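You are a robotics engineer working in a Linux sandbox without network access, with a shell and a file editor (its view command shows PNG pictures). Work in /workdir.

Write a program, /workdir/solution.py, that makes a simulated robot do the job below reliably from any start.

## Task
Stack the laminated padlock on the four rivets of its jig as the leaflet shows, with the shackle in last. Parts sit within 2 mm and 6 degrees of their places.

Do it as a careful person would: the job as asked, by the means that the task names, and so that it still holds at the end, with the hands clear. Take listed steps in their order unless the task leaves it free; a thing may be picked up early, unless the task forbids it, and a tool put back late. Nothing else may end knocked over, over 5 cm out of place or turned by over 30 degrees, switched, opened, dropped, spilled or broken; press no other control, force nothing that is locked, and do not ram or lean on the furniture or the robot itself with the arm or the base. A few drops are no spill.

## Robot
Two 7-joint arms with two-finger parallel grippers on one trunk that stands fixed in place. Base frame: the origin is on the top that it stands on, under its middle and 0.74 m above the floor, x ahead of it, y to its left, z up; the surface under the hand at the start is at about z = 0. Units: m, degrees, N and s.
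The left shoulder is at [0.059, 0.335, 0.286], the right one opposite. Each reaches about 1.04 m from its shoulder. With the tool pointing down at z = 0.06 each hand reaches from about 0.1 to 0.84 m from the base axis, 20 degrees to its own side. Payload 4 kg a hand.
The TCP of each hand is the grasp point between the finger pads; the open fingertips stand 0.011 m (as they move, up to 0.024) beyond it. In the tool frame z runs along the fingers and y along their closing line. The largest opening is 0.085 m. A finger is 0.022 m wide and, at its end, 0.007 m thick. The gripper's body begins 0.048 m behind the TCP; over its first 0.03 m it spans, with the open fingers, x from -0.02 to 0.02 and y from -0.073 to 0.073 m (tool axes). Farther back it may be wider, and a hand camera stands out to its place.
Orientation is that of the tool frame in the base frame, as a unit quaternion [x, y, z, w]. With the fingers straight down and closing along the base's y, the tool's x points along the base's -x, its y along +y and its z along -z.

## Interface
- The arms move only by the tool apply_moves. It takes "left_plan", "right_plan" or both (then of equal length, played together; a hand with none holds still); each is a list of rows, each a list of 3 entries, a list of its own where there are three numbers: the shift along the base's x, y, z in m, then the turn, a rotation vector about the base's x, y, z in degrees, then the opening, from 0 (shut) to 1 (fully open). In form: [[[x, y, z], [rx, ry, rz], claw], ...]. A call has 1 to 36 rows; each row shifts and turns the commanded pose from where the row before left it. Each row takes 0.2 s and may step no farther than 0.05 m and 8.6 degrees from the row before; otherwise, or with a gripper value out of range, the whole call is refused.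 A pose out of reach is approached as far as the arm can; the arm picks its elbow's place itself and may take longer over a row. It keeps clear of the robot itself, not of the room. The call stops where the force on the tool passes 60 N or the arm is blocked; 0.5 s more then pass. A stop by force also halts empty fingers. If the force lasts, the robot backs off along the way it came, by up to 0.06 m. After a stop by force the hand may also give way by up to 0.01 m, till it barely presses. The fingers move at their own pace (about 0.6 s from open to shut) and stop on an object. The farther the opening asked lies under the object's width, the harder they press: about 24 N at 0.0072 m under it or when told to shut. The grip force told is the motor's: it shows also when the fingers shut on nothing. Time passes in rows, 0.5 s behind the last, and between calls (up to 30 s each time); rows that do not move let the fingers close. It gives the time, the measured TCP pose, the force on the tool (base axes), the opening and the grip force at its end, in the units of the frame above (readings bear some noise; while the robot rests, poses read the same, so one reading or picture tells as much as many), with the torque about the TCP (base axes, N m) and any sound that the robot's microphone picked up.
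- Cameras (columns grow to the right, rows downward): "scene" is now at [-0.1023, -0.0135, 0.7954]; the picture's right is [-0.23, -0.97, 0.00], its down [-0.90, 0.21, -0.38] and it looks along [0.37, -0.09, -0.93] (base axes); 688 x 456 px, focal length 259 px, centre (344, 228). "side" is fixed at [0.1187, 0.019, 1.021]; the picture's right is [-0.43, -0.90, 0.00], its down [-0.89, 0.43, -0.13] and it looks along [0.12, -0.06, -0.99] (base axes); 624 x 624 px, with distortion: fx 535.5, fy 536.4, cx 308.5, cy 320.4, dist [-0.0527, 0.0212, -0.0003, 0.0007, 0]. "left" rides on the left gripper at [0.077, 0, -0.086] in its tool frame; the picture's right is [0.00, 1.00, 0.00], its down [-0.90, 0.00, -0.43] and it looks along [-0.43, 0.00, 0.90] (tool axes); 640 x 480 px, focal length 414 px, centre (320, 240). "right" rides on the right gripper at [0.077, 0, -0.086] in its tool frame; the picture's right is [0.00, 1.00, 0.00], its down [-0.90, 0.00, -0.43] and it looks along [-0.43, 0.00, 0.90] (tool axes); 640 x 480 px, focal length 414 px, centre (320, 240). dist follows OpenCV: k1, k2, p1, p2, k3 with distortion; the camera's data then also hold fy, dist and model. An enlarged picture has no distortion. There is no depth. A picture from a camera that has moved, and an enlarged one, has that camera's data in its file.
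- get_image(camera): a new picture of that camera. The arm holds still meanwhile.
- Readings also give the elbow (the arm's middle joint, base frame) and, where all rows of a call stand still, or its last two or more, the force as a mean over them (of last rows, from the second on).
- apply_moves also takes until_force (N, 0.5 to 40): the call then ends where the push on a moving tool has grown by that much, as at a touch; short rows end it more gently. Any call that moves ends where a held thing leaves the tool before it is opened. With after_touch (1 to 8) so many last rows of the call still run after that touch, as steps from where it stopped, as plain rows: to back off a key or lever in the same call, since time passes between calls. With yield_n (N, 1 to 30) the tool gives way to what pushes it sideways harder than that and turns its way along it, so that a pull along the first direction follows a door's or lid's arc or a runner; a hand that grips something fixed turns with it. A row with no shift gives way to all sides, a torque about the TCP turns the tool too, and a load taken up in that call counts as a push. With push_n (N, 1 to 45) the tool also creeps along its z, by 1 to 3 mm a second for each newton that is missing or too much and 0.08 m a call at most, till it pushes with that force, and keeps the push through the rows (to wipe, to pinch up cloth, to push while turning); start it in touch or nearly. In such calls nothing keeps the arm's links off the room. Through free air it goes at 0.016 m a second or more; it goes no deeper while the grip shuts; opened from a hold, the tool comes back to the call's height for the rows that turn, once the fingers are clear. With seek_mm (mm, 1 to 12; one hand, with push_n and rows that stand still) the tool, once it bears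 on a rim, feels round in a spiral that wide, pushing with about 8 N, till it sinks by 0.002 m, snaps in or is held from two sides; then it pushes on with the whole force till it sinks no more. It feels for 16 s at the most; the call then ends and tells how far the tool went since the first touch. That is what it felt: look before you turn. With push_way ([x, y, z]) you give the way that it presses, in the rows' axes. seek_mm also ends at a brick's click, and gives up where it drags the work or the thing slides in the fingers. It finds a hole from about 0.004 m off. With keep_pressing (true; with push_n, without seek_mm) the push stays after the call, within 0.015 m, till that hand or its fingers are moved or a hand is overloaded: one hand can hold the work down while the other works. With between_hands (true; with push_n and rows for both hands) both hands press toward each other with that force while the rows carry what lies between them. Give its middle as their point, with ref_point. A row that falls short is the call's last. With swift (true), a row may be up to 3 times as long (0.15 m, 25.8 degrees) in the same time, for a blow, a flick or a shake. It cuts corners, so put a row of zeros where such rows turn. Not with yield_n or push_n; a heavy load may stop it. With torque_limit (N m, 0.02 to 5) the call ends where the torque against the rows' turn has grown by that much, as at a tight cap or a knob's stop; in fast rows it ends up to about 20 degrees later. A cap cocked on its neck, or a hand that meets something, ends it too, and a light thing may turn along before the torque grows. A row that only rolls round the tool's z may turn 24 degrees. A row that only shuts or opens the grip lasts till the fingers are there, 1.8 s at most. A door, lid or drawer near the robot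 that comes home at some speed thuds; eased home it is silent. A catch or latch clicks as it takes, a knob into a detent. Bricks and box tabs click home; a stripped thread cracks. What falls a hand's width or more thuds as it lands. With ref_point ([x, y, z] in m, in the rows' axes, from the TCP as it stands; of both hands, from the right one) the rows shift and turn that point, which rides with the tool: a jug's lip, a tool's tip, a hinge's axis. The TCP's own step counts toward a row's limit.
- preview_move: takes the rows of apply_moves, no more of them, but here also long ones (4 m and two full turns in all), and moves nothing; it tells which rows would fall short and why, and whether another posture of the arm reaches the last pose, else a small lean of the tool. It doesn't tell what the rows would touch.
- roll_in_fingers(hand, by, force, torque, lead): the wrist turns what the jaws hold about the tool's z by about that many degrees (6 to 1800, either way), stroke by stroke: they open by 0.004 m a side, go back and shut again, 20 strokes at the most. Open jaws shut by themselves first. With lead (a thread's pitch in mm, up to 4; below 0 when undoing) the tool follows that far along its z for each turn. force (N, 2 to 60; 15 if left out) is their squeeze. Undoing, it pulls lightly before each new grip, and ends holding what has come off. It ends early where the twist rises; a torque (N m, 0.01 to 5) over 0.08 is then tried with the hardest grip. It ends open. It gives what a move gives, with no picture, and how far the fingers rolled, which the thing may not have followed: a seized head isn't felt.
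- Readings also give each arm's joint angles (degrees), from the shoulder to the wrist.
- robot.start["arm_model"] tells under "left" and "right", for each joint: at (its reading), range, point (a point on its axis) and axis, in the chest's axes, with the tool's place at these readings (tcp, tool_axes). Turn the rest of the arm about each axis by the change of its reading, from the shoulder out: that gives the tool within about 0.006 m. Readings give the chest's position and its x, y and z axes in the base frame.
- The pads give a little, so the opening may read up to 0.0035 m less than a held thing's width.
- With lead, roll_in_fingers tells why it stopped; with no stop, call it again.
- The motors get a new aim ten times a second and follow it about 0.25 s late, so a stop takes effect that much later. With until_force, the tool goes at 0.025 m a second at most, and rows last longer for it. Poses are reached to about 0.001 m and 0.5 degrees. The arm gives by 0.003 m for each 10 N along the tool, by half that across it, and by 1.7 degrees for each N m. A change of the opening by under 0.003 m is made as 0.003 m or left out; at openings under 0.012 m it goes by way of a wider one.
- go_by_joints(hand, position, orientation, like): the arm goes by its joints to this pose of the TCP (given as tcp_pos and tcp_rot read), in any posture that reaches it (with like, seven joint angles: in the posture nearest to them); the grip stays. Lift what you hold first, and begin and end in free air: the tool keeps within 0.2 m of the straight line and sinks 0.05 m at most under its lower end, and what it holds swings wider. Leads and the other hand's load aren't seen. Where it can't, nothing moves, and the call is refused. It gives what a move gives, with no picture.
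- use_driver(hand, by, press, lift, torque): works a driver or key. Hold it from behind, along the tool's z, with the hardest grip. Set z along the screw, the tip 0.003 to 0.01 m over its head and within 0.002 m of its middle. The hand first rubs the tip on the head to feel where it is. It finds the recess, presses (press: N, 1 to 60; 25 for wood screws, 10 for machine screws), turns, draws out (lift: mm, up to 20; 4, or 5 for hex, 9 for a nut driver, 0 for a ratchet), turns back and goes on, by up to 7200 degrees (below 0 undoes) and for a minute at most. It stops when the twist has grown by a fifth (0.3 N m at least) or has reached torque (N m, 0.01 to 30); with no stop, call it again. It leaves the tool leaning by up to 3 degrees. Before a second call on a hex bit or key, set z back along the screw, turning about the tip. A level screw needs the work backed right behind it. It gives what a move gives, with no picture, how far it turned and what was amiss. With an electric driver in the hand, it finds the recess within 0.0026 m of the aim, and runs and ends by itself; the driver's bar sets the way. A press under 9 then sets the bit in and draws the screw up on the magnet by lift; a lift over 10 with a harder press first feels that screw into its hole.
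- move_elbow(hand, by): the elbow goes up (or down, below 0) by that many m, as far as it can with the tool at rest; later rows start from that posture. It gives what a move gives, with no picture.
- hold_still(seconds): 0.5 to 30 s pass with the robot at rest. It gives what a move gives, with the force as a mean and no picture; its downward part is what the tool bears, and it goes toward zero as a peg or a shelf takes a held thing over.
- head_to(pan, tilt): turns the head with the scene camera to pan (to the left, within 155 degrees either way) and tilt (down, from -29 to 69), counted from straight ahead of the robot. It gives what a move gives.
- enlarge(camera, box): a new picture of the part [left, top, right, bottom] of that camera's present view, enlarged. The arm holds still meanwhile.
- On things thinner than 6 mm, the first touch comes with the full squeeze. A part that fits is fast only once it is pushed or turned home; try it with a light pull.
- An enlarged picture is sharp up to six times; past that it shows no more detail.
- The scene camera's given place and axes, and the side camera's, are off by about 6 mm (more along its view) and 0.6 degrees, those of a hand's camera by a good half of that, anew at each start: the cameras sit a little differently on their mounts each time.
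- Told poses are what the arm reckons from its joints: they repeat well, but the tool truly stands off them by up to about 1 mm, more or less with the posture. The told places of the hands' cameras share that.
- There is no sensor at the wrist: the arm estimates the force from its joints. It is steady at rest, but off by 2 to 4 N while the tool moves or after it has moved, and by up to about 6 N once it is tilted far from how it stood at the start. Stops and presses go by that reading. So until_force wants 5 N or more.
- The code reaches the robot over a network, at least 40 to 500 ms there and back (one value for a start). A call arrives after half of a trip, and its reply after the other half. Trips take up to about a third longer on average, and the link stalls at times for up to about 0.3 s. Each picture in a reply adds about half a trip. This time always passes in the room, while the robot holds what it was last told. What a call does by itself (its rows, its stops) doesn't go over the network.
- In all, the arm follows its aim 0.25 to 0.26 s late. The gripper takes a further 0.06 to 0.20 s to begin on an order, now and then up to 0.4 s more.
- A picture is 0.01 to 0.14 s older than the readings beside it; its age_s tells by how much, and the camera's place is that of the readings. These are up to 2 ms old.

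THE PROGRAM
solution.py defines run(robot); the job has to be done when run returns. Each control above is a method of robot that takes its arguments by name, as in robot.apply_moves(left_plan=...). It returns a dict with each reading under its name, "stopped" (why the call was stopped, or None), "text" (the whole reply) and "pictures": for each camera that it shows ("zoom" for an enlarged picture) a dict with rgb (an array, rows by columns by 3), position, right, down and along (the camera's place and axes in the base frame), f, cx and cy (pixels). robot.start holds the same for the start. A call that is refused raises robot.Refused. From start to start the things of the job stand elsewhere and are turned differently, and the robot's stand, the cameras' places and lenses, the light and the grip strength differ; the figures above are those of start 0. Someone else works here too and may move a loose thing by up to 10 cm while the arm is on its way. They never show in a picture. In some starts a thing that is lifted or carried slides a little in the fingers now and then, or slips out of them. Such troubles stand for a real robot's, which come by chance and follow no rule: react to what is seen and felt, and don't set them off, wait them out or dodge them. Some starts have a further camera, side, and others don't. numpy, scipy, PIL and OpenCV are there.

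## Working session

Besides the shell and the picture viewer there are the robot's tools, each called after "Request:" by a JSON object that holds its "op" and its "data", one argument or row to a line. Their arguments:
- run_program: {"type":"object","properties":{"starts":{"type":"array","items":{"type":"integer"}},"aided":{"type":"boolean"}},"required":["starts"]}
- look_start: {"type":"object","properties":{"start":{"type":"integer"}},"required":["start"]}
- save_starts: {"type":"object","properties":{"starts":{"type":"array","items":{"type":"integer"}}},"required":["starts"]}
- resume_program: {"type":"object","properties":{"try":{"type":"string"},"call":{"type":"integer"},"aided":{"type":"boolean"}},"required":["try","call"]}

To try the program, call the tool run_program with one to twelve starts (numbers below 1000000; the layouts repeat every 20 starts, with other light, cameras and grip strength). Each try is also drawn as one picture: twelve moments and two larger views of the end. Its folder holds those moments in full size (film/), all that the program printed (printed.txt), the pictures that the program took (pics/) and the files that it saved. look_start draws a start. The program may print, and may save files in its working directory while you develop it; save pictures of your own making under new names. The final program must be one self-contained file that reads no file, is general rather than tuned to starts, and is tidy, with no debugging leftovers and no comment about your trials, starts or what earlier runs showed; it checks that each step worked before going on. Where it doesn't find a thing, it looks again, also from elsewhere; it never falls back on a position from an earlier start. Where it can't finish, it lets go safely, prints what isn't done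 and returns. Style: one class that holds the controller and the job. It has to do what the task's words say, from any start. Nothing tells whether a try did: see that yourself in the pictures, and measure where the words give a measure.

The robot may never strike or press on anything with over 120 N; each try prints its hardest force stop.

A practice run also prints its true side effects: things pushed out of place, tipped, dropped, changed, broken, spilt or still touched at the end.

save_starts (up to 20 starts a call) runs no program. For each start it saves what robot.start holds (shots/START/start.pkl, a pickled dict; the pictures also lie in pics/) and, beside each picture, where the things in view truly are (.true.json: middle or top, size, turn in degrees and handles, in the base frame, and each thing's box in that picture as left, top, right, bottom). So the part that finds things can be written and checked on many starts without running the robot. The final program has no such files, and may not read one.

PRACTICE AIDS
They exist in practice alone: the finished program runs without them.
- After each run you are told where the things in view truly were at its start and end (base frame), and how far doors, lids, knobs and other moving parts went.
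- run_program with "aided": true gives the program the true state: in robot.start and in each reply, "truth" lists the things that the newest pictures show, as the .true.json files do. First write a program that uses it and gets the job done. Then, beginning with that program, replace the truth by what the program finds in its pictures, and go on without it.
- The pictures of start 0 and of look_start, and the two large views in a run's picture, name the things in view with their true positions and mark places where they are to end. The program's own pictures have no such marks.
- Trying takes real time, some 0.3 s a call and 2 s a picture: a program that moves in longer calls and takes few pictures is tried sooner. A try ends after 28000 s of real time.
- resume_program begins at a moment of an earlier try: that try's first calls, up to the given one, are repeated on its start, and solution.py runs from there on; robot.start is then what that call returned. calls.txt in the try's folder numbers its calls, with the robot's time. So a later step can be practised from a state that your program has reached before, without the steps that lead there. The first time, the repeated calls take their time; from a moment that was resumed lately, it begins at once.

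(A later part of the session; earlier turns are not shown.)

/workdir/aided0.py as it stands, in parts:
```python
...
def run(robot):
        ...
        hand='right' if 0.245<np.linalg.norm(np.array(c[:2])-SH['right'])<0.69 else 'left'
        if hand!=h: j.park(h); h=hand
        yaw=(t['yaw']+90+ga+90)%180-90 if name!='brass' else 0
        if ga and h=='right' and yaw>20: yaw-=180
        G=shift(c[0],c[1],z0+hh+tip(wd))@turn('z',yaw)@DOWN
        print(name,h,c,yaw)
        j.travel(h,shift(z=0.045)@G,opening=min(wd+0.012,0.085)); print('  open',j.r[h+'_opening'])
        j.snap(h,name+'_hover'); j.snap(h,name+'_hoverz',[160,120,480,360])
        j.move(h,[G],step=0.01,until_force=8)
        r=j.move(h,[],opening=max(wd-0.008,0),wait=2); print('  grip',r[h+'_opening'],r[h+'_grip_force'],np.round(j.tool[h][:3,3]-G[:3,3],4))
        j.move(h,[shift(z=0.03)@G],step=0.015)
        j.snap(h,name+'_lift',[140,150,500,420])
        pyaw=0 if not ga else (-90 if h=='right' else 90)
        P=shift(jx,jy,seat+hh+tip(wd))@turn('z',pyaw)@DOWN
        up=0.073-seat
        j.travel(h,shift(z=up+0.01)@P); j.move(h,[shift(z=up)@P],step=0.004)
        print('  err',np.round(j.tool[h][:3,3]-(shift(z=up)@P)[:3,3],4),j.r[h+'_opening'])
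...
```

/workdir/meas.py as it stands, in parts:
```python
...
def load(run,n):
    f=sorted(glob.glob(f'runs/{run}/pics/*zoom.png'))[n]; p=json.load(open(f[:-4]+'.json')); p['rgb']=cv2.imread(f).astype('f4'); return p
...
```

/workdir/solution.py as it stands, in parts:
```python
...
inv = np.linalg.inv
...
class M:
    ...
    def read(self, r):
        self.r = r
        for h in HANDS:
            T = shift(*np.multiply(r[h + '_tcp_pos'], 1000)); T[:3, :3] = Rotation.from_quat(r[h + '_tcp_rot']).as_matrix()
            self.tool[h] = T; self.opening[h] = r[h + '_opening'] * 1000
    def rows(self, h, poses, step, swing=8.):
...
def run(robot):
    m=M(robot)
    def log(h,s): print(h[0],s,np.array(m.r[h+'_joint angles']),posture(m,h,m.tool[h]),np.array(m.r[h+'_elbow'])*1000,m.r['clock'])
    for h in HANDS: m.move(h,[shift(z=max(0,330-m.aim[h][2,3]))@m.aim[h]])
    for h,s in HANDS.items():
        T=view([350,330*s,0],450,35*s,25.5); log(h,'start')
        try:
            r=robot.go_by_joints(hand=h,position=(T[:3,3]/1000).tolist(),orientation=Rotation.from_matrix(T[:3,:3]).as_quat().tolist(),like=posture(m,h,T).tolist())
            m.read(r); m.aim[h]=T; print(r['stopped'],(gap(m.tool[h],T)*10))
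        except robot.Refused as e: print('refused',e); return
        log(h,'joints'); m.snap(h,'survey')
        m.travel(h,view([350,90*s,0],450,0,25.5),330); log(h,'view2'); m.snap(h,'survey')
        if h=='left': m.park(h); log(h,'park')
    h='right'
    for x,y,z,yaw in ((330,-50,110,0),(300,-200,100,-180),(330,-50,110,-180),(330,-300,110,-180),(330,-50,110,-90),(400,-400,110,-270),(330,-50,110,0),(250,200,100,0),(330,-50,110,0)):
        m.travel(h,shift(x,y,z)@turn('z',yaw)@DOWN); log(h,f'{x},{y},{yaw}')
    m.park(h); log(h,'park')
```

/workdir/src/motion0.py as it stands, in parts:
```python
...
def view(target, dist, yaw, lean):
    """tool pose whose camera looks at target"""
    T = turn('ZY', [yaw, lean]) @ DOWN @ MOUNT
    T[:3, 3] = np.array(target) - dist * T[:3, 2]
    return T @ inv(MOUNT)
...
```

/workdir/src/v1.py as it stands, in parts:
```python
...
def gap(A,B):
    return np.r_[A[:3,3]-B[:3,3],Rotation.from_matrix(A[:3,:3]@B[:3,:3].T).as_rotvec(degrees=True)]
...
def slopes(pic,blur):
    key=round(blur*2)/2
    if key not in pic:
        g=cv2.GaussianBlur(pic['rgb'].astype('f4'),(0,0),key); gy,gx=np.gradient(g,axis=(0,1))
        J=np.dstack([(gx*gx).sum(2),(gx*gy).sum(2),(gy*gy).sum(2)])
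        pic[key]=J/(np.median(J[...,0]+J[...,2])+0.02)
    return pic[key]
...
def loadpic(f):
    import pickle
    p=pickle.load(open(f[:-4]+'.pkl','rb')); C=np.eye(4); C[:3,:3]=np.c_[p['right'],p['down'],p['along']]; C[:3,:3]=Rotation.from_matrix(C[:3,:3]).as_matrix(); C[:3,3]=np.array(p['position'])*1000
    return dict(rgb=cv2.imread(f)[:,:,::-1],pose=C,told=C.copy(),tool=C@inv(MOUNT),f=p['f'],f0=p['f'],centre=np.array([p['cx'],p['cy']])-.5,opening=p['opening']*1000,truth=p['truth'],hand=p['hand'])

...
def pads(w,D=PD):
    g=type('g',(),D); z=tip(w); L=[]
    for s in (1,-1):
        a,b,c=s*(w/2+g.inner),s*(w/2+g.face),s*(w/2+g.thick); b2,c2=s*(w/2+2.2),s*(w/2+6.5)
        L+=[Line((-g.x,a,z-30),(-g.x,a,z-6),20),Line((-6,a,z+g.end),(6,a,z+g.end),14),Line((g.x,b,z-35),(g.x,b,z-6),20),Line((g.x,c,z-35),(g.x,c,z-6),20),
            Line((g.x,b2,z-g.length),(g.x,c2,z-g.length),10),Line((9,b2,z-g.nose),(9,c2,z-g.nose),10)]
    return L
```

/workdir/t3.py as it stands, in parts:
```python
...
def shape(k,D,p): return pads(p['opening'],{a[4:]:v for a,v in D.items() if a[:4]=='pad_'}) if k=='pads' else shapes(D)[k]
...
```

```bash
cd /workdir && python3 - <<'EOF'
import pickle,sys,glob; sys.path.insert(0,'src')
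from v1 import *
from motion0 import view
np.set_printoptions(precision=2,suppress=True,linewidth=200)
A=[];B=[]
for f in sorted(glob.glob('runs/013*/0*_survey.pkl')):
    p=pickle.load(open(f,'rb')); q=loadpic(f[:-4]+'.png'); y={'000':290,'003':-330,'006':-20}[f.split('/')[-1][:3]]
    T=view([350,y,0],450,0,25.5); a=gap(p['tool'],T); b=gap(q['tool'],T)
    if abs(a).max()<5: A.append(a);B.append(b)
print('reading-cmd',np.mean(A,0),np.std(A,0)); print('camera-cmd',np.mean(B,0),np.std(B,0)); print(np.std(np.array(A)-B,0))
# consecutive pictures at one pose
for d in sorted(glob.glob('runs/013*'))[:4]:
    fs=sorted(glob.glob(d+'/00[0-2]*.png')); P=[loadpic(f)['tool'] for f in fs]; print(gap(P[1],P[0]),gap(P[2],P[0]))
EOF
```

```text
reading-cmd [-0.13  0.13  0.2  -0.04  0.03 -0.03] [0.38 0.49 0.26 0.11 0.14 0.1 ]
camera-cmd [-0.07  0.07  0.12 -0.04  0.05 -0.02] [0.5  0.45 0.3  0.15 0.14 0.12]
[0.35 0.3  0.24 0.08 0.09 0.07]
[ 0.07 -0.01 -0.01 -0.01  0.02  0.01] [ 0.06 -0.01 -0.11 -0.01  0.02  0.  ]
[ 0.08 -0.05 -0.11  0.03  0.01 -0.01] [ 0.09 -0.05 -0.1   0.03  0.01 -0.01]
[ 0.01 -0.01 -0.1  -0.01 -0.01 -0.  ] [ 0.04  0.    0.01  0.   -0.02  0.  ]
[ 0.   -0.01  0.   -0.01  0.    0.01] [ 0.03  0.01  0.01  0.   -0.02  0.01]
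```

```bash
cd /workdir && cat > src/main.py <<'EOF'
"""Stack the laminated padlock on the four rivets of its jig.

Lengths are in mm, angles in degrees, and poses are 4 x 4 matrices in the base
frame. A part's origin is the middle of its underside, with x along its length.

The hand cameras, calibrated on the finger pads, do all the seeing: colour tells
where a part may lie, and its modelled edges, fitted to the picture, tell what it
is and how it lies. The same fit measures each part in the fingers against the
jig before it is lowered, and on the stack after it is let go.
"""
from collections import Counter, namedtuple
from functools import lru_cache
from itertools import product

import cv2
import numpy as np
from numpy.linalg import inv, norm
from scipy.spatial.transform import Rotation


# ---------------------------------------------------------------------- poses

def shift(x=0., y=0., z=0.):
    pose = np.eye(4)
    pose[:3, 3] = x, y, z
    return pose


def turn(axes, angles):
    pose = np.eye(4)
    pose[:3, :3] = Rotation.from_euler(axes, angles, degrees=True).as_matrix()
    return pose


def carry(pose, points):
    return np.asarray(points) @ pose[:3, :3].T + pose[:3, 3]


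def gap(to, start):
    """The shift and the rotation vector that lead from one pose to another."""
    rotation = Rotation.from_matrix(to[:3, :3] @ start[:3, :3].T)
    return np.r_[to[:3, 3] - start[:3, 3], rotation.as_rotvec(degrees=True)]


def nudge(pose, step):
    """The pose moved by a step of the form that gap gives."""
    moved = shift(*pose[:3, 3] + step[:3])
    moved[:3, :3] = Rotation.from_rotvec(step[3:], degrees=True).as_matrix() @ pose[:3, :3]
    return moved


def unit(vectors):
    return vectors / norm(vectors, axis=-1, keepdims=True)


# --------------------------------------------------------------------- shapes

# A shape is a tuple of these. A prism is a rounded rectangle drawn out along z,
# with a chamfer at either end (None where that end shows no edge).
Prism = namedtuple('Prism', 'x y half_x half_y radius bottom top chamfers holes',
                   defaults=((0, 0), ()))
Bow = namedtuple('Bow', 'span radius z')
Line = namedtuple('Line', 'start end count')


def rod(x, y, radius, bottom, top, chamfers=(0, 0)):
    return Prism(x, y, radius, radius, radius, bottom, top, chamfers)


def plan_distance(prism, points):
    x = np.abs(points[..., 0] - prism.x) - prism.half_x + prism.radius
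    y = np.abs(points[..., 1] - prism.y) - prism.half_y + prism.radius
    return corner_distance(x, y) - prism.radius


def corner_distance(a, b):
    return np.hypot(np.maximum(a, 0), np.maximum(b, 0)) + np.minimum(np.maximum(a, b), 0)


def distance(shape, points):
    """The signed distance of points from a shape."""
    nearest, z = np.full(points.shape[:-1], 1e3), points[..., 2]
    for piece in shape:
        if isinstance(piece, Bow):
            radial = np.hypot(points[..., 0], np.maximum(z - piece.z, 0)) - piece.span
            aside = np.hypot(points[..., 1], np.minimum(z - piece.z, 0))
            nearest = np.minimum(nearest, np.hypot(radial, aside) - piece.radius)
        elif isinstance(piece, Prism):
            plan = plan_distance(piece, points)
            for hole in piece.holes:
                plan = np.maximum(plan, -plan_distance(hole, points))
            height = np.maximum(piece.bottom - z, z - piece.top)
            nearest = np.minimum(nearest, corner_distance(plan, height))
    return nearest


@lru_cache(maxsize=512)
def outline(prism, step):
    """Points round a prism's plan, and their outward normals."""
    half = np.array([prism.half_x, prism.half_y])
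    straight = half - prism.radius
    count = max(int(1.57 * prism.radius / step), 2 if straight.any() else 5)
    points, normals = [], []
    for side, (x, y) in enumerate(((1, 0), (0, 1), (-1, 0), (0, -1))):
        angle = (side + (np.arange(count) + .5) / count) * np.pi / 2
        outward = np.c_[np.cos(angle), np.sin(angle)]
        length = straight[1 - side % 2]
        along = np.linspace(-length, length, 2 * int(2 * length / step) + 1)[1::2]
        points += [np.sign(outward) * straight + prism.radius * outward,
                   half * (x, y) + np.outer(along, (-y, x))]
        normals += [outward, np.tile((x, y), (len(along), 1))]
    return np.vstack(points) + (prism.x, prism.y), np.vstack(normals)


def bow_line(bow, step):
    """Points along the middle of a bow, and their tangents."""
    angle = np.linspace(0, np.pi, int(np.pi * bow.span / step))
    x, z = np.cos(angle), np.sin(angle)
    return np.c_[bow.span * x, 0 * x, bow.z + bow.span * z], np.c_[-z, 0 * x, x]


@lru_cache(maxsize=64)
def skin(shape, step=4.):
    """Points spread over the outside of a shape."""
    points = []
    for piece in shape:
        if isinstance(piece, Bow):
            middle, tangents = bow_line(piece, step)
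            for offset in (np.cross(tangents, (0, 1, 0)), np.array([0, 1, 0])):
                points += [middle + piece.radius * offset, middle - piece.radius * offset]
        else:
            plan = outline(piece, step)[0]
            heights = np.linspace(piece.bottom, piece.top, int((piece.top - piece.bottom) / step) + 2)
            points += [np.c_[plan, np.full(len(plan), z)] for z in heights]
    return np.vstack(points)


def rim_edges(prism, side, eye, step):
    """Yield the rims of a prism (side 1) or of a hole (side -1) that show from the eye."""
    plan, normals = outline(prism, step)
    normals = side * normals
    outside = ((eye[:2] - plan) * normals).sum(1)
    for z, chamfer, up in zip((prism.bottom, prism.top), prism.chamfers, (-1, 1)):
        if chamfer is not None:
            above = (eye[2] - z) * up
            wall, face, bevel = outside > 0, above > 0, outside + above > 0
            inset = chamfer * np.where(wall, bevel & ~face, ~bevel)
            points = np.c_[plan - normals * inset[:, None], z - up * (chamfer - inset)]
            yield points[wall | face], np.c_[-normals[:, 1], normals[:, 0], 0 * inset][wall | face]


def flank_edges(prism, eye, step):
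    """Yield the two sides of a rod's silhouette."""
    x, y = eye[:2] - (prism.x, prism.y)
    if prism.top - prism.bottom > 6 and np.hypot(x, y) > 1.5 * prism.radius:
        low, high = (chamfer or 0 for chamfer in prism.chamfers)
        z = np.arange(prism.bottom + low + .8, prism.top - high - .4, step)
        for side in (1, -1):
            angle = np.arctan2(y, x) + side * np.arccos(prism.radius / np.hypot(x, y))
            foot = (prism.x + prism.radius * np.cos(angle), prism.y + prism.radius * np.sin(angle))
            yield np.c_[np.tile(foot, (len(z), 1)), z], np.tile((0., 0., 1.), (len(z), 1))


def edges(shape, eye, step=1.2):
    """Points and tangents of the edges that a shape turns to the eye."""
    found = []
    for piece in shape:
        if isinstance(piece, Line):
            tangent = unit(np.subtract(piece.end, piece.start))
            found.append((np.linspace(*piece), np.tile(tangent, (piece.count, 1))))
        elif isinstance(piece, Bow):
            middle, tangents = bow_line(piece, step)
            aside = piece.radius * unit(np.cross(tangents, eye - middle))
            found += [(middle + aside, tangents), (middle - aside, tangents)]
        else:
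            found += rim_edges(piece, 1, eye, step)
            for hole in piece.holes:
                found += rim_edges(hole, -1, eye, step)
            if piece.half_x == piece.radius:
                found += flank_edges(piece, eye, step)
    return tuple(np.vstack(column) for column in zip(*found))


def hidden(points, eye, shape, margin, reach):
    """Which points have the shape between them and the eye, within reach of them."""
    steps = np.r_[.7, 1.4, np.arange(2.2, 12, 1.2), np.arange(13, reach, 3)]
    rays = points[:, None] + unit(eye - points)[:, None] * steps[:, None]
    return (distance(shape, rays) < margin).any(1)


# ---------------------------------------------------------------- the padlock

RIVETS = tuple(product((26.6, -26.6), (11.5, -11.5)))
RIVET_TOP = 68.
JIG_TOP = 16.
LEVELS = np.array([0., 9., 17.])  # the table, the boards on it, the rails on those


def plate(*holes, size=(32, 17, 4.7), thickness=4, chamfer=.45):
    """A plate with the four rivet holes and further ones, given as the plans of prisms."""
    depth = (0, thickness, (chamfer, chamfer))
    plans = [(x, y, 2.4, 2.4, 2.4) for x, y in RIVETS] + list(holes)
    return (Prism(0, 0, *size, *depth, tuple(Prism(*plan, *depth) for plan in plans)),)


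SHAPES = {
    'jig': (Prism(0, 0, 54.9, 37.5, 3, 0, JIG_TOP, (None, 2.4)),
            *(rod(x, y, 2, JIG_TOP, RIVET_TOP, (None, 1.5)) for x, y in RIVETS)),
    'bumper': plate((0, 0, 8.35, 8.35, 8.35), size=(35, 20, 7), thickness=7, chamfer=.9),
    'body plate': plate((0, 0, 8.4, 8.4, 8.4)),
    'window plate': plate((0, 0, 24.4, 6, 1.2)),
    'top plate': plate((19.1, 0, 5.1, 5.1, 5.1), (-19.1, 0, 5.1, 5.1, 5.1)),
    'core': (rod(0, 0, 7.95, 0, 27, (.7, .7)), rod(0, 0, 2.5, 27, 34, (None, 1.3))),
    'bar': (Prism(0, 0, 13.45, 5.5, 2, 0, 12, (.9, .9), (rod(0, 0, 2.9, 0, 12, (.85, .85)),)),),
    'shackle': (rod(19.1, 0, 4.7, 0, 48.3, (1, None)), rod(-19.1, 0, 4.7, 0, 48.3, (1, None)),
                Bow(19.1, 4.7, 48.3)),
}
PLATES = ('body plate', 'window plate', 'top plate')
SHACKLE_BLOCK = (Prism(0, 0, 33, 14, 2, 0, 14),)
LEAFLET = (Prism(150, 0, 150, 210, 1, -130, 0),)  # from its lower edge up its slope
LEAFLET_SLOPE = 63.

# The leaflet's steps: each part, and the height at which it sits on the jig.
STEPS = (('bumper', 16), *(('body plate', z) for z in range(23, 43, 4)), ('core', 16),
         ('window plate', 43), ('bar', 43), ('window plate', 47), ('window plate', 51),
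         ('top plate', 55), ('top plate', 59), ('shackle', 43))

# How a part is held: its width for each direction of the jaws' closing line (the
# first is preferred), the height of the grip, and how far below that the fingers end.
Hold = namedtuple('Hold', 'widths height depth')
HOLDS = {
    'bumper': Hold({0: 70, 90: 40}, 3.5, 3.5),
    **dict.fromkeys(PLATES, Hold({0: 64, 90: 34}, 2, 4.5)),
    'core': Hold(dict.fromkeys(range(0, 180, 30), 16), 23, 4),
    'bar': Hold({90: 11, 0: 27}, 8.5, 3.5),
    'shackle': Hold({0: 47.6}, 40, 9),
}

# How things show from above: the kinds that look alike, their colour, the ways they
# may rest, and the height of what shows that colour. Larger things come first.
UPRIGHT, ON_SIDE, ON_END = np.eye(4), turn('x', 90), turn('y', 90)
Look = namedtuple('Look', 'kinds colour rests height')
LOOKS = (Look(('jig',), 'grey', (UPRIGHT,), 16),
         Look(('bumper',), 'blue', (UPRIGHT,), 17),
         Look(PLATES, 'metal', (UPRIGHT,), 15),
         Look(('core',), 'yellow', (UPRIGHT, ON_SIDE), 17),
         Look(('bar',), 'red', (UPRIGHT, ON_SIDE, ON_END), 12),
         Look(('shackle',), 'grey', (ON_SIDE,), 12),
         Look(('shackle',), 'grey', (UPRIGHT,), 74))

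# ------------------------------------------------------------------ the robot

SIDES = {'left': 1, 'right': -1}
SHOULDERS = {hand: np.array([60., 333. * side, 286.]) for hand, side in SIDES.items()}
UPPER_ARM, FOREARM, WRIST = 421., 314., 310.
JOINT_RANGE = np.array([(-125, 3, -90, 18, -91, -112, -163), (125, 95, 90, 142, 91, 112, 163)])
JOINT_EASE = np.array([20, 8, 1, 20, 50, 12, 25])  # this near its end a joint is strained
COLUMNS = (rod(60, 330, 48, 0, 380), rod(60, -330, 48, 0, 380), rod(0, 0, 55, 0, 800))
FULL_OPENING = 85.
DOWN = turn('y', 180)
MOUNT = shift(76.8, 0, -85.9) @ turn('YZ', (-25.53, 90))  # a hand's camera in its tool frame
TRAVEL_HEIGHT = 150.
TILTS = (0, 10, -10, 20, -20, 32, -32, 45, -45, 58, -58)
TOUCH = 7.  # N


def tip(opening):
    """How far the fingertips stand beyond the TCP; they swing on links of 57 mm."""
    return np.sqrt(57 ** 2 - (opening / 2 - 5) ** 2) - 32.2


def fingers(opening):
    """Pad, backing and linkage of both fingers, in the tool frame."""
    y, z = opening / 2, tip(opening)
    return tuple(piece for side in (1, -1) for piece in (
        Prism(0, side * (y + 3.3), 11, 3.3, .5, z - 38, z),
        Prism(0, side * (y + 10.5), 8, 4, .5, z - 45, z - 6.5),
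        Prism(0, side * (y + 19), 16, 18, 1, z - 70, z - 39)))


def gripper_body(opening):
    """Palm, wrist and camera, in the tool frame."""
    return (Prism(0, 0, 20, 73, 5, -80, tip(opening) - 57), rod(0, 0, 45, -350, -75),
            Prism(75, 0, 33, 32, 20, -130, -72))


def pad_edges(opening):
    """The straight edges that the finger pads show to the hand's camera."""
    z, lines = tip(opening), []
    for side in (1, -1):
        face, seam, back, near, far = side * (opening / 2 + np.array([0, 1.43, 6.5, 2.2, 5.8]))
        lines += [Line((-11, face, z - 30), (-11, face, z - 6), 20),
                  Line((-6, face, z), (6, face, z), 14),
                  Line((11, seam, z - 35), (11, seam, z - 6), 20),
                  Line((11, back, z - 35), (11, back, z - 6), 20),
                  Line((11, near, z - 37.5), (11, far, z - 37.5), 10),
                  Line((9, near, z - .67), (9, far, z - .67), 10)]
    return tuple(lines)


Picture = namedtuple('Picture', 'rgb pose focal centre slopes')
Part = namedtuple('Part', 'kind pose')
Grip = namedtuple('Grip', 'direction width tilt')
Plan = namedtuple('Plan', 'cost hand part grip goal final')


class PadlockJob:
    """The controller of both arms, and the job that it does with them."""

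    def __init__(self, robot):
        self.robot = robot
        self.tool, self.opening, self.joints = {}, {}, {}
        self.read(robot.start)
        self.aim = dict(self.tool)
        self.asked = dict.fromkeys(SIDES, FULL_OPENING)
        self.mount_errors = {hand: [] for hand in SIDES}
        self.working = None  # the hand that is out of its parking place
        self.jig = None
        self.leaflet = None
        self.paper = np.empty((0, 2))  # where the leaflet was seen, cast on the table
        self.loose = []
        self.done = 0
        self.setbacks = Counter()

    # ------------------------------------------------------------------ the job

    def run(self):
        try:
            self.set_out()
            for kind, seat in STEPS:
                if not any(self.add(kind, seat) for _ in range(12)):
                    raise RuntimeError(f'the {kind} did not get to its place')
                self.done += 1
                self.setbacks.clear()
            print('The padlock is stacked.')
        except (RuntimeError, self.robot.Refused) as trouble:
            print(f'Stopped: {trouble}. Not stacked:', ', '.join(k for k, _ in STEPS[self.done:]))
        self.change_to(None)

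    def set_out(self):
        """Bring both arms into their working posture, calibrate the cameras and survey."""
        for hand in SIDES:
            self.move(hand, [shift(z=max(350 - self.aim[hand][2, 3], 0)) @ self.aim[hand]])
        for hand, side in SIDES.items():
            self.straighten(hand, self.view(hand, 350, 330 * side))
        for hand, side in SIDES.items():
            self.change_to(hand)
            for y in (330, 90):
                self.travel(hand, self.view(hand, 350, y * side))
                self.scan(hand)

    def add(self, kind, seat):
        """One try at bringing a part of this kind to its seat; tells whether it sits there."""
        self.find_missing(kind)
        plan = self.choose(kind, seat)
        held = self.pick(plan) if plan else None
        if held is None:
            return False
        if not plan.final:
            self.set_down(plan, held, plan.goal)
            return False
        return self.insert(plan, held) and self.confirm(plan)

    def pick(self, plan):
        """Take the part as planned; gives its pose in the tool frame, or None."""
        hand, (kind, expected), grip = plan.hand, plan.part, plan.grip
        self.setbacks[hand, grip] += 1
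        self.set_jaws(hand, self.wide(grip))
        if not self.travel(hand, self.hover(self.grasp(plan.part, grip))):
            return None
        self.forget(plan.part)
        part = self.inspect(hand, plan.part)
        if part is None:
            self.search_round(expected[:3, 3])
            return None
        grasp = self.grasp(part, grip)
        if part.kind != kind or norm(gap(part.pose, expected)[3:]) > 12 or \
                self.clearance(grasp, self.wide(grip)) < 0:
            self.loose.append(part)
            return None
        approach = [grasp @ shift(z=-35), grasp @ shift(z=-10), grasp]
        reached = self.feel(hand, approach, steps=(8, 5, 2))
        if reached:
            self.squeeze(hand, grip.width - 10)
        if not (reached and self.holds(hand, grip)):
            self.let_go(hand, self.wide(grip))
            self.loose.append(part)
            return None
        self.move(hand, [shift(z=20) @ self.aim[hand]], 8)
        return inv(grasp) @ part.pose

    def insert(self, plan, held):
        """Line the held part up over the rivets, lower it to its seat and let go."""
        hand, kind = plan.hand, plan.part.kind
        on_jig = inv(self.jig) @ plan.goal
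        seat = on_jig[2, 3]
        above = shift(z=RIVET_TOP + 8 - seat)
        self.travel(hand, above @ plan.goal @ inv(held), 35)
        for _ in range(8):
            if not self.holds(hand, plan.grip):
                break
            held = self.measure(hand, kind, held)
            if held is None:
                break
            seated = self.jig @ on_jig @ inv(held)
            if kind == 'core':
                seated = self.jig @ on_jig @ inv(self.square_round(held, inv(seated) @ plan.goal))
            if norm(gap(above @ seated, self.tool[hand])) > 3:
                self.move(hand, [above @ seated], 10)
                continue
            if self.lower(plan, held, seated, seat):
                self.let_go(hand, plan.grip.width + 5, above @ seated)
                return True
            self.move(hand, [shift(z=(above @ seated - self.aim[hand])[2, 3]) @ self.aim[hand]], 8)
        if self.holds(hand, plan.grip):
            self.set_down(plan, inv(self.grasp(plan.part, plan.grip)) @ plan.part.pose, plan.part.pose)
        else:
            self.search_round(self.tool[hand][:3, 3])
        return False

    @staticmethod
    def square_round(held, like):
        return held

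    def lower(self, plan, held, seated, seat):
        """Go down till the part or the fingertips land; tells whether that was low enough."""
        hand = plan.hand
        tips = carry(seated, skin(fingers(plan.grip.width)))[:, 2].min() - self.jig[2, 3]
        left_over = max(self.stack_top() - tips, 0)
        mouth = RIVET_TOP if plan.part.kind in (*PLATES, 'bumper') else max(self.stack_top(), seat + 7)
        ways = [shift(z=z) @ seated for z in (RIVET_TOP + 4 - seat, mouth + 2 - seat, left_over - 2.5)]
        for _ in range(3):
            ahead = [way for way in ways if way[2, 3] < self.aim[hand][2, 3]] or ways[-1:]
            before = self.tool[hand][2, 3]
            self.move(hand, ahead, (2, 4, 2)[-len(ahead):], TOUCH)
            if not self.holds(hand, plan.grip):
                return False
            if self.tool[hand][2, 3] - seated[2, 3] < left_over + 1.8:
                return True
            if before - self.tool[hand][2, 3] < 1.5:
                break
        return False

    def confirm(self, plan):
        """Look whether the part that was let go sits on its seat."""
        hand, kind = plan.hand, plan.part.kind
        goal = self.jig @ shift(z=(inv(self.jig) @ plan.goal)[2, 3])
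        picture = self.look(hand, carry(goal, skin(SHAPES[kind])), 14)
        guesses = [shift(z=z) @ goal for z in (0, 2, -2, 4, -4, 7)]
        pose, score = self.locate(picture, SHAPES[kind], guesses, 1, (1, 1, 4, 3, 3, 3),
                                  [self.own_fingers(hand), self.stack_screen()])
        error = gap(pose, goal)
        return score > .4 and norm(error[:3]) < 1.8 and norm(error[3:]) < 5

    def set_down(self, plan, held, pose):
        """Put the held part down away from the jig."""
        hand, there = plan.hand, pose @ inv(held)
        self.travel(hand, shift(z=30) @ there, 35)
        self.move(hand, [shift(z=8) @ there, shift(z=-3) @ there], (5, 1.5), TOUCH)
        self.let_go(hand, self.wide(plan.grip))
        self.loose.append(Part(plan.part.kind, pose))

    def stack_top(self):
        tops = [seat + SHAPES[kind][0].top for kind, seat in STEPS[:self.done]
                if kind in (*PLATES, 'bumper')]
        return max(tops, default=JIG_TOP)

    def forget(self, part):
        self.loose = [other for other in self.loose if other is not part]

    # ----------------------------------------------------------------- planning

    def choose(self, kind, seat):
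        """The cheapest plan that touches nothing and that the arm can follow."""
        plans = [plan for part in self.loose if part.kind == kind for plan in self.plans(part, seat)]
        plans.sort(key=lambda plan: plan.cost)
        clear = []
        for plan in plans:
            if len(clear) >= 30 or (len(clear) >= 12 and plan.cost > clear[0].cost + 8):
                break
            crowding = self.crowding(plan)
            if crowding < np.inf:
                clear.append(plan._replace(cost=plan.cost + crowding))
        for plan in sorted(clear, key=lambda plan: plan.cost):
            self.change_to(plan.hand)
            if self.in_reach(plan):
                return plan
        return None

    def plans(self, part, seat):
        """Yield the ways to take a part to its seat, or to stand it up where it lies."""
        hold, lying = HOLDS[part.kind], abs(part.pose[2, 2]) < .7
        preferred = next(iter(hold.widths.values()))
        spot = shift(*self.middle(part)[:2], self.lowest(part))
        for (line, width), flip, tilt in product(hold.widths.items(), (0, 180), TILTS):
            grip = Grip(line + flip, width, tilt)
            if abs((part.pose @ turn('z', line))[2, 0]) > .4:
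                continue
            grasp = self.grasp(part, grip)
            turns = np.arange(0, 360, 90) - line if part.kind == 'core' else (0, 180)
            goals = [(self.jig @ shift(z=seat) @ turn('z', angle), True) for angle in turns]
            goals += [(spot @ turn('z', angle), False) for angle in range(0, 360, 45) if lying]
            for hand in SIDES:
                taking = (max(self.strain(hand, grasp), self.strain(hand, self.hover(grasp)))
                          + 3 * (hand != self.working) + 3 * (width != preferred)
                          + 2 * self.setbacks[hand, grip] + abs(tilt) / 5)
                for goal, final in goals if taking < np.inf else ():
                    there = goal @ inv(part.pose) @ grasp
                    lean = np.degrees(np.arccos(np.clip(-there[2, 2], -1, 1)))
                    rolls = [self.polar(hand, pose)[3] for pose in (self.aim[hand], grasp, there)]
                    cost = (taking + self.strain(hand, there) + lean / 5 + 10 * (not final)
                            + np.abs(np.diff(rolls)).sum() / 120)
                    if lean < 60 and cost < np.inf:
                        yield Plan(cost, hand, part, grip, goal, final)

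    def grasp(self, part, grip):
        """The tool pose that makes this grip on a part."""
        hold = HOLDS[part.kind]
        point = carry(part.pose, (0, 0, hold.height))
        closing = (part.pose @ turn('z', grip.direction))[:3, 0]
        ahead = unit(np.cross(closing, (0, 0, 1)))
        frame = shift(*point)
        frame[:3, :3] = np.c_[ahead, closing, np.cross(ahead, closing)]
        lowest = self.lowest(part)
        floor = LEVELS[1] if lowest > LEVELS[2] - 3 else lowest
        depth = min(hold.depth, point[2] - floor - abs(closing[2]) * (grip.width / 2 + 7))
        # Set the lowest corner of the pads that deep, with their overlap centred on the point.
        sin, cos = np.sin(np.radians(abs(grip.tilt))), np.cos(np.radians(grip.tilt))
        behind = max(depth, 1) * sin / cos
        overlap = min(max(depth, 1) / max(sin * cos, 1e-6), 22 / cos)
        along = (11 * cos + behind - overlap / 2) * np.sign(grip.tilt)
        return frame @ shift(along, 0, 11 * sin - depth) @ turn('y', 180 - grip.tilt) @ shift(z=-tip(grip.width))

    @staticmethod
    def hover(grasp):
        return grasp @ shift(z=-70)

    @staticmethod
    def wide(grip):
        return min(grip.width + 11, FULL_OPENING)

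    @staticmethod
    def lowest(part):
        return carry(part.pose, skin(SHAPES[part.kind]))[:, 2].min()

    @staticmethod
    def middle(part):
        points = skin(SHAPES[part.kind])
        return carry(part.pose, (points.min(0) + points.max(0)) / 2)

    def crowding(self, plan):
        """A cost for how near a plan takes the hand to other things; infinite if it touches."""
        grasp = self.grasp(plan.part, plan.grip)
        there = plan.goal @ inv(plan.part.pose) @ grasp
        tips = carry(there, skin(fingers(plan.grip.width)))[:, 2].min()
        there = shift(z=max((self.stack_top() if plan.final else plan.goal[2, 3]) - tips, 0)) @ there
        poses = [(grasp @ shift(z=-back), self.wide(plan.grip)) for back in (0, 25, 50, 70)]
        poses += [(there, plan.grip.width + 5), (shift(z=25) @ there, plan.grip.width + 5)]
        room, cost = np.inf, 0
        for pose, opening in poses:
            room = min(room, self.clearance(pose, opening, plan.part))
            if room < .5:
                return np.inf
            cost = max(cost, 6 * (distance(COLUMNS, carry(pose, skin(gripper_body(opening), 15.))).min() < 5))
        return cost + max(5 - room, 0)

    def clearance(self, pose, opening, but=None):
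        """The room between the hand and everything known, less a margin for the large things."""
        things = [carry(self.jig, skin(SHAPES['jig'][1:]))]
        if norm(pose[:2, 3] - self.jig[:2, 3]) > 45:
            things += [carry(self.jig, skin(SHAPES['jig'][:1] + self.stack_screen()[0]))]
        for part in self.loose:
            if part is not but:
                things.append(carry(part.pose, skin(SHAPES[part.kind])))
            if part.kind == 'shackle' and part.pose[2, 2] > .9:
                things.append(carry(part.pose, skin(SHACKLE_BLOCK)))
        room = distance(fingers(opening) + gripper_body(opening), carry(inv(pose), np.vstack(things))).min()
        return min(room, self.headroom(pose, opening))

    def headroom(self, pose, opening):
        """The room left by the table, the leaflet and the bounds of the workplace."""
        body = carry(pose, skin(gripper_body(opening), 15.))
        room = [body[:, 2].min() - 22, 665 - np.abs(body[:, 1]).max()]
        if self.jig is not None:
            room.append(self.jig[0, 3] + 325 - body[:, 0].max())
        if self.leaflet is not None:
            points = np.vstack([body, carry(pose, skin(fingers(opening), 15.))])
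            room.append(distance(LEAFLET, carry(inv(self.leaflet), points)).min() - 10)
        return min(room)

    def in_reach(self, plan):
        """Ask the arm whether it can follow a plan from where it stands."""
        hand, grasp = plan.hand, self.grasp(plan.part, plan.grip)
        there = plan.goal @ inv(plan.part.pose) @ grasp
        poses = self.route(hand, self.aim[hand], self.hover(grasp)) + [grasp] + self.route(hand, grasp, there)
        try:
            reply = self.robot.preview_move(**{hand + '_plan': self.rows(hand, poses, 1e4, 90)})
        except self.robot.Refused:
            return False
        return 'every row is in reach' in reply['text']

    # ---------------------------------------------------------- arms and fingers

    def read(self, reply):
        for hand in SIDES:
            self.tool[hand] = shift(*np.multiply(reply[hand + '_tcp_pos'], 1000))
            self.tool[hand][:3, :3] = Rotation.from_quat(reply[hand + '_tcp_rot']).as_matrix()
            self.opening[hand] = reply[hand + '_opening'] * 1000
            self.joints[hand] = np.array(reply[hand + '_joint angles'])

    def rows(self, hand, poses, steps, swing=8.):
        rows = []
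        for start, end, step in zip([self.aim[hand]] + poses, poses, np.broadcast_to(steps, len(poses))):
            way = gap(end, start)
            count = int(max(norm(way[:3]) / step, norm(way[3:]) / swing)) + 1
            row = [(way[:3] / count / 1000).tolist(), (way[3:] / count).tolist(),
                   float(self.asked[hand] / FULL_OPENING)]
            rows += [row] * count
        return rows

    def move(self, hand, poses, steps=45., touch=None):
        """Go through poses, by at most so many mm a row; tells whether the hand arrived."""
        rows = self.rows(hand, poses, steps)
        options = {'until_force': touch} if touch else {}
        for first in range(0, len(rows), 36):
            reply = self.robot.apply_moves(**{hand + '_plan': rows[first:first + 36]}, **options)
            self.read(reply)
            if reply['stopped']:
                break
        miss = gap(self.tool[hand], poses[-1])
        arrived = not reply['stopped'] and norm(miss) < 3
        self.aim[hand] = nudge(poses[-1], miss / 2) if arrived else self.tool[hand]
        return arrived

    def feel(self, hand, poses, steps):
        """Go through poses unless something is in the way; tells whether the hand got there."""
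        for _ in range(2):
            self.move(hand, poses, steps, TOUCH)
            if norm(gap(self.tool[hand], poses[-1])[:3]) < 2:
                return True
            poses, steps = poses[-1:], steps[-1:]
        return False

    def set_jaws(self, hand, opening):
        """Bring empty fingers to an opening."""
        for _ in range(3):
            self.asked[hand] = opening
            if abs(self.opening[hand] - opening) < 2:
                return
            self.move(hand, [self.aim[hand]] * 2)
        if abs(self.opening[hand] - opening) > 3.5:
            raise RuntimeError(f'the {hand} fingers do not follow')

    def squeeze(self, hand, opening):
        self.asked[hand] = max(opening, 0)
        self.move(hand, [self.aim[hand]] * 3)

    def holds(self, hand, grip):
        return abs(self.opening[hand] - grip.width) < 3.5

    def let_go(self, hand, opening, back_to=None):
        """Open the fingers and draw them away, along their length if no pose is given."""
        self.set_jaws(hand, opening)
        aim = self.aim[hand]
        away = aim @ shift(z=-45) if back_to is None else shift(z=back_to[2, 3] - aim[2, 3]) @ aim
        self.move(hand, [away], 12)

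    @staticmethod
    def posture(hand, pose):
        """The joint angles that reach a pose with the elbow up; the left arm mirrors the right."""
        mirror = np.diag([1., -SIDES[hand], 1.])
        x, y, z = mirror @ (carry(pose, (0, 0, -WRIST)) - SHOULDERS[hand])
        far = np.clip(norm((x, y, z)), UPPER_ARM - FOREARM + 1, UPPER_ARM + FOREARM - .1)
        bearing, lift, bend = np.degrees([
            np.arctan2(y, x),
            np.arctan2(np.hypot(x, y), z) - np.arccos((far ** 2 + UPPER_ARM ** 2 - FOREARM ** 2) / (2 * far * UPPER_ARM)),
            np.arccos((far ** 2 - UPPER_ARM ** 2 - FOREARM ** 2) / (2 * UPPER_ARM * FOREARM))])
        wrist = turn('ZY', (bearing, lift + bend))[:3, :3].T @ mirror @ pose[:3, :3] @ mirror
        twist = np.degrees(np.arctan(wrist[1, 2] / (wrist[0, 2] or 1e-9)))
        rest = turn('z', -twist)[:3, :3] @ wrist
        flex, roll = np.degrees([np.arctan2(rest[0, 2], rest[2, 2]), np.arctan2(rest[1, 0], rest[1, 1])])
        return np.array([bearing, lift, 0, bend, -twist, flex, -roll % 360 - 180])

    def strain(self, hand, pose):
        """A cost for how near a pose takes the joints to their ends; infinite beyond them."""
        joints = self.posture(hand, pose)
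        room = np.minimum(joints - JOINT_RANGE[0], JOINT_RANGE[1] - joints)
        return 3 * np.maximum(1 - room / JOINT_EASE, 0).sum() if room.min() > 0 else np.inf

    @staticmethod
    def polar(hand, pose):
        """A pose as the wrist's range and bearing, the TCP's height, and yaw, roll and tilt."""
        x, y, _ = carry(pose, (0, 0, -WRIST)) - SHOULDERS[hand]
        bearing = np.degrees(np.arctan2(y, x))
        yaw, roll, tilt = Rotation.from_matrix((pose @ DOWN)[:3, :3]).as_euler('ZXY', degrees=True)
        yaw = bearing + SIDES[hand] * (SIDES[hand] * (yaw - bearing) % 360)
        return np.array([np.hypot(x, y), bearing, pose[2, 3], yaw, roll, tilt])

    @staticmethod
    def from_polar(hand, polar):
        pose, bearing = shift(z=polar[2]) @ turn('ZXY', polar[3:]) @ DOWN, np.radians(polar[1])
        wrist = SHOULDERS[hand][:2] + polar[0] * np.array([np.cos(bearing), np.sin(bearing)])
        pose[:2, 3] = wrist + WRIST * pose[:2, 2]
        return pose

    def route(self, hand, start, end):
        """Poses that lead up, round the shoulder without winding the wrist, and down."""
        for height in (TRAVEL_HEIGHT, 220, 300):
            ends = np.array([self.polar(hand, start), self.polar(hand, end)])
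            ends[:, 2] = np.maximum(ends[:, 2], height)
            count = int(np.abs((ends[1] - ends[0]) / (100, 12, 100, 40, 20, 20)).max()) + 2
            poses = [self.from_polar(hand, polar) for polar in np.linspace(*ends, count)]
            if all(self.headroom(pose, 60) > 0 for pose in poses[1:-1]):
                break
        return poses + [end]

    def travel(self, hand, pose, step=45.):
        return self.move(hand, self.route(hand, self.aim[hand], pose), step)

    def straighten(self, hand, pose):
        """Go to a pose by the joints, so as to end with the elbow up and the wrist unwound."""
        try:
            self.read(self.robot.go_by_joints(
                hand=hand, position=(pose[:3, 3] / 1000).tolist(),
                orientation=Rotation.from_matrix(pose[:3, :3]).as_quat().tolist(),
                like=self.posture(hand, pose).tolist()))
        except self.robot.Refused:
            return False
        self.aim[hand] = self.tool[hand]
        return True

    def change_to(self, hand):
        """Park the hand at work, unless it is this one."""
        if self.working not in (None, hand):
            side = SIDES[self.working]
            place = self.from_polar(self.working, (320, 52 * side, TRAVEL_HEIGHT, 110 * side, 0, 0))
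            if not self.travel(self.working, place):
                self.travel(self.working, place)
        self.working = hand

    # ----------------------------------------------------------- finding things

    def missing(self):
        wanted = Counter(kind for kind, _ in STEPS[self.done:]) + Counter(jig=self.jig is None)
        return wanted - Counter(part.kind for part in self.loose)

    def find_missing(self, kind):
        """Look from more and more places till the jig and a part of this kind are known."""
        for x, y, height in ((350, 330, 450), (350, 90, 450), (270, 200, 380), (420, 200, 380),
                             (420, 420, 380), (300, 0, 380), (300, 450, 380)):
            for hand in sorted(SIDES, key=lambda hand: hand != self.working):
                if self.jig is not None and any(part.kind == kind for part in self.loose):
                    return
                self.scan_from(hand, x, y * SIDES[hand], height)
        if self.jig is None or all(part.kind != kind for part in self.loose):
            raise RuntimeError('the jig was not found' if self.jig is None else f'no {kind} was found')

    def search_round(self, point):
        """Look for what is missing from above and round a point."""
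        for x, y, height in ((0, 0, 330), (60, 70, 380), (-40, -70, 380)):
            if self.missing():
                self.scan_from(self.working, point[0] + x, point[1] + y, height)

    def view(self, hand, x, y, height=450.):
        """The easiest tool pose whose camera looks down on a point of the table."""
        options = []
        for yaw, slant in product(range(0, 360, 15), (0, 12, 25)):
            camera = turn('ZY', (yaw * SIDES[hand], 25.5 - slant)) @ DOWN @ MOUNT
            camera[:3, 3] = (x, y, 0) - height * camera[:3, 2]
            pose = camera @ inv(MOUNT)
            cost = self.strain(hand, pose) + slant / 3 + min(yaw, 360 - yaw) / 30
            options.append((cost, pose))
        options.sort(key=lambda option: option[0])
        return next((pose for cost, pose in options
                     if cost < np.inf and self.headroom(pose, FULL_OPENING) > 0), None)

    def scan_from(self, hand, x, y, height):
        pose = self.view(hand, x, y, height)
        if pose is not None:
            self.change_to(hand)
            self.set_jaws(hand, FULL_OPENING)
            self.travel(hand, pose)
            self.scan(hand)

    def scan(self, hand):
        """Add to what is known whatever missing things the hand's camera shows."""
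        picture = self.look(hand)
        if len(self.mount_errors[hand]) < 2:
            self.calibrate(hand, picture)
            picture = picture._replace(pose=self.tool[hand] @ self.mount(hand))
        own = self.cover(picture, [carry(self.tool[hand], skin((piece,), 15.))
                                   for piece in fingers(self.opening[hand])], 12)
        colours = self.colours(picture.rgb, ~own)
        paper = self.find_leaflet(picture, colours['white'] & ~own)
        for look in LOOKS:
            if not any(kind in self.missing() for kind in look.kinds):
                continue
            known = self.loose + [Part('jig', self.jig)] * (self.jig is not None)
            taken = self.cover(picture, [carry(p.pose, skin(SHAPES[p.kind])) for p in known], 3)
            failures = 0
            for spot, yaw in self.spots(picture, colours[look.colour] & ~(own | paper | taken), look):
                part = self.identify(hand, look, spot, yaw, picture, own)
                if part is None:
                    failures += 1
                elif part.kind == 'jig':
                    self.jig = part.pose
                else:
                    self.loose.append(part)
                if failures == 3 or not any(kind in self.missing() for kind in look.kinds):
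                    break

    @staticmethod
    def colours(rgb, valid):
        """Masks of the colours that matter, judged against the green table."""
        logs = np.log(cv2.GaussianBlur(rgb.astype(np.float32), (0, 0), .8) + 4)
        redness = (logs[..., 0] - logs[..., 1])[valid]
        logs -= np.median(logs[valid][redness <= np.percentile(redness, 25)], axis=0)
        red, yellow, light = logs[..., 0] - logs[..., 1], logs[..., 1] - logs[..., 2], logs.mean(2)
        grey = (yellow - .73 * red < -.11) & (red < .3) & (yellow > -.4)
        golden = (yellow - red > .1) & (red > .07)
        return {'blue': yellow < -.4, 'red': red > .65, 'yellow': golden, 'grey': grey,
                'metal': grey | golden | ((light > .45) & (red < .25)),
                'white': (red > .05) & (red < .25) & (yellow < .1) & (light > 0)}

    def cover(self, picture, clouds, grow):
        """The mask of a picture that clouds of points cover, grown by some pixels."""
        mask = np.zeros(picture.rgb.shape[:2], np.uint8)
        for cloud in clouds:
            hull = cv2.convexHull(np.clip(self.project(picture, cloud), -5e3, 5e3).astype(np.int32))
            cv2.fillConvexPoly(mask, hull, 1)
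        return cv2.dilate(mask, np.ones((2 * grow + 1,) * 2, np.uint8)) > 0

    def from_above(self, picture, mask, height):
        """A mask cast on a level plane over the workplace, and that plane's points."""
        x, y = np.meshgrid(np.arange(100, 630, 1.5), np.arange(-580, 580, 1.5), indexing='ij')
        points = np.dstack([x, y, np.full_like(x, height)])
        pixels = self.project(picture, points).astype(np.float32)
        return cv2.remap(mask.astype(np.float32), pixels, None, cv2.INTER_LINEAR), points

    def find_leaflet(self, picture, white):
        """Place the leaflet by the lower edge of the large white sheet; gives its mask."""
        seen, points = self.from_above(picture, white, 0)
        sheet = cv2.morphologyEx((seen > .5).astype(np.uint8), cv2.MORPH_CLOSE, np.ones((3, 3)))
        _, labels, sizes, middles = cv2.connectedComponentsWithStats(sheet)
        large = [i for i in range(1, len(sizes)) if points[labels == i][:, 0].max() > 600
                 and sizes[i, cv2.CC_STAT_AREA] > 600 and abs(points[0, int(middles[i, 0]), 1]) < 450]
        if not large:
            return np.zeros_like(white)
        paper = points[np.isin(labels, large)]
        self.paper = np.vstack([self.paper, paper[:, :2]])
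        fronts = []
        for yaw in np.arange(-15, 15.1, .5):
            x, y = (self.paper @ turn('z', yaw)[:2, :2]).T
            front = np.percentile(x, .1)
            fronts.append((np.count_nonzero(x < front + 6), yaw, front, y[x < front + 10]))
        _, yaw, front, y = max(fronts, key=lambda option: option[0])
        self.leaflet = turn('z', yaw) @ shift(front, (y.min() + y.max()) / 2) @ turn('y', -LEAFLET_SLOPE)
        return self.cover(picture, [paper], 4)

    def spots(self, picture, mask, look):
        """Yield the places and yaws at which a mask is most like the footprint of a thing."""
        seen, points = self.from_above(picture, mask, look.height)
        part = Part(look.kinds[0], look.rests[0])
        middle = self.middle(part)
        axis = np.arange(-54, 55) * 1.5
        grid = np.stack(np.meshgrid(axis, axis, indexing='ij'), -1)
        cloud = carry(part.pose, skin(SHAPES[part.kind]))
        column = np.linspace(cloud[:, 2].min(), cloud[:, 2].max(), 25)
        away = np.min([distance(SHAPES[part.kind], carry(inv(part.pose), np.dstack(
            [grid + middle[:2], np.full(grid.shape[:2], z)]))) for z in column], axis=0)
        margin = min(3 + np.ptp(column) / 3, 10)
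        inside, round_it = away < .3, (away > margin) & (away < margin + 5)
        footprint = (inside / inside.sum() - round_it / round_it.sum()).astype(np.float32)
        yaws = np.arange(0, 180 if part.pose is UPRIGHT else 360, 10)
        scores = np.array([cv2.filter2D(seen, -1, cv2.warpAffine(
            footprint, cv2.getRotationMatrix2D((54, 54), float(yaw), 1), footprint.shape)) for yaw in yaws])
        best, apart = scores.max(0), np.ptp(cloud[:, :2], axis=0).min() * .5 + 15
        while best.max() > .35:
            row, col = np.unravel_index(best.argmax(), best.shape)
            yield points[row, col], yaws[scores[:, row, col].argmax()]
            best[norm(points - points[row, col], axis=2) < apart] = 0

    def identify(self, hand, look, spot, yaw, overview, own):
        """Take a close look at a spot; gives the part that lies there, or None."""
        several = len(look.rests) > 1 or look.kinds == ('shackle',)
        yaws = np.arange(0, 360, 15) if len(look.rests) > 1 else yaw + np.array([0, -5, 5, -10, 10][:3 + 2 * several])
        guesses = []
        for rest, angle in product(look.rests, yaws):
            part = Part(look.kinds[0], turn('z', angle) @ rest)
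            if len(look.rests) == 1 or (angle < 180 and part.kind == 'bar') or rest is not UPRIGHT and part.kind == 'core' or angle == 0:
                level = 0 if part.kind == 'jig' else LEVELS[1]
                guesses.append(shift(*spot[:2] - self.middle(part)[:2], level - self.lowest(part)) @ part.pose)
        cloud = np.vstack([carry(guess, skin(SHAPES[look.kinds[0]])) for guess in guesses[::3]])
        pixels = self.project(overview, cloud)
        if pixels.min() < 0 or (pixels > (639, 479)).any() or (self.cover(overview, [cloud], 0) & own).sum() > 200:
            return None
        picture = self.look(hand, cloud, 16)
        part, score = self.recognise(picture, look.kinds, guesses, 10, [])
        known = self.loose + [Part('jig', self.jig)] * (self.jig is not None)
        if score < .45 or any(norm(self.middle(part) - self.middle(other)) < 12 for other in known):
            return None
        return part

    def inspect(self, hand, part):
        """Measure a part anew from close by; gives None if it is not there."""
        picture = self.look(hand, carry(part.pose, skin(SHAPES[part.kind])), 20)
        pivot = shift(*self.middle(part))
        guesses = [shift(z=z) @ pivot @ turn('z', yaw) @ inv(pivot) @ part.pose
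                   for z, yaw in product((0, -8, 8), (0, -5, 5))]
        kinds = PLATES if part.kind in PLATES else (part.kind,)
        part, score = self.recognise(picture, kinds, guesses, 12, [self.own_fingers(hand)])
        return part if score > .45 else None

    def recognise(self, picture, kinds, guesses, reach, screens):
        """The part, of one of these kinds and at rest near a guess, that fits a picture best."""
        fits = [(*self.locate(picture, SHAPES[kind], guesses, reach, (8, 8, 8, 4, 4, 8), screens), kind)
                for kind in kinds]
        pose, score, kind = max(fits, key=lambda fit: fit[1])
        # Most likely it rests squarely on one of the levels.
        axis = np.abs(pose[2, :3]).argmax()
        up = pose[:3, axis] * np.sign(pose[2, axis])
        pivot = shift(*self.middle(Part(kind, pose)))
        square = nudge(pivot, np.r_[0, 0, 0, np.degrees(np.cross(up, (0, 0, 1)))]) @ inv(pivot) @ pose
        lowest = self.lowest(Part(kind, square))
        rested = []
        for level in LEVELS[np.argsort(np.abs(LEVELS - lowest))[:2]]:
            ray = self.middle(Part(kind, square)) - picture.pose[:3, 3]
            guess = shift(*ray * (level - lowest) / ray[2]) @ square
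            rested.append(self.fit(picture, SHAPES[kind], guess, (5, 5, .15, .05, .05, 5), screens))
        resting, merit = max(rested, key=lambda fit: fit[1])
        return (Part(kind, resting), merit) if merit > score - .1 else (Part(kind, pose), score)

    # --------------------------------------------------------- measuring things

    def mount(self, hand):
        return nudge(MOUNT, np.mean(self.mount_errors[hand] or [np.zeros(6)], axis=0))

    def calibrate(self, hand, picture):
        """Measure where the camera truly sits from how it sees the finger pads."""
        pose, score = self.locate(picture._replace(pose=MOUNT), pad_edges(self.opening[hand]),
                                  [shift(z=z) for z in range(-12, 13, 3)], 12, (10, 10, 10, 1, 1, 1))
        if score > .7:
            self.mount_errors[hand].append(gap(inv(pose) @ MOUNT, MOUNT))

    def measure(self, hand, kind, held):
        """Measure the jig and the held part in one picture; gives the part's pose in the tool."""
        cloud = np.vstack([carry(self.tool[hand] @ held, skin(SHAPES[kind])),
                           carry(self.jig, skin(SHAPES['jig']))])
        picture = self.look(hand, cloud, 6)
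        near = picture._replace(pose=self.mount(hand))
        screens = [(fingers(self.opening[hand]), np.eye(4))]
        pivot = shift(*carry(held, (0, 0, HOLDS[kind].height)))
        best = (None, .5)
        for pitches in ((0,), (-8, 8, -16, 16, -25, 25, -35, 35)):
            guesses = [shift(z=z) @ pivot @ turn('y', pitch) @ inv(pivot) @ held
                       for z, pitch in product((0, -4, 4), pitches)]
            found = self.locate(near, SHAPES[kind], guesses, 7, (4, 2, 4, 1.5, 5, 1.5), screens)
            best = max(best, found, key=lambda fit: fit[1])
            if best[1] > .75:
                break
        held = best[0]
        if held is not None:
            screens = [self.own_fingers(hand), self.stack_screen(), (SHAPES[kind], self.tool[hand] @ held)]
            pose, score = self.locate(picture, SHAPES['jig'], [self.jig], 4, (3, 3, .3, .05, .05, 1), screens)
            if score > .3:
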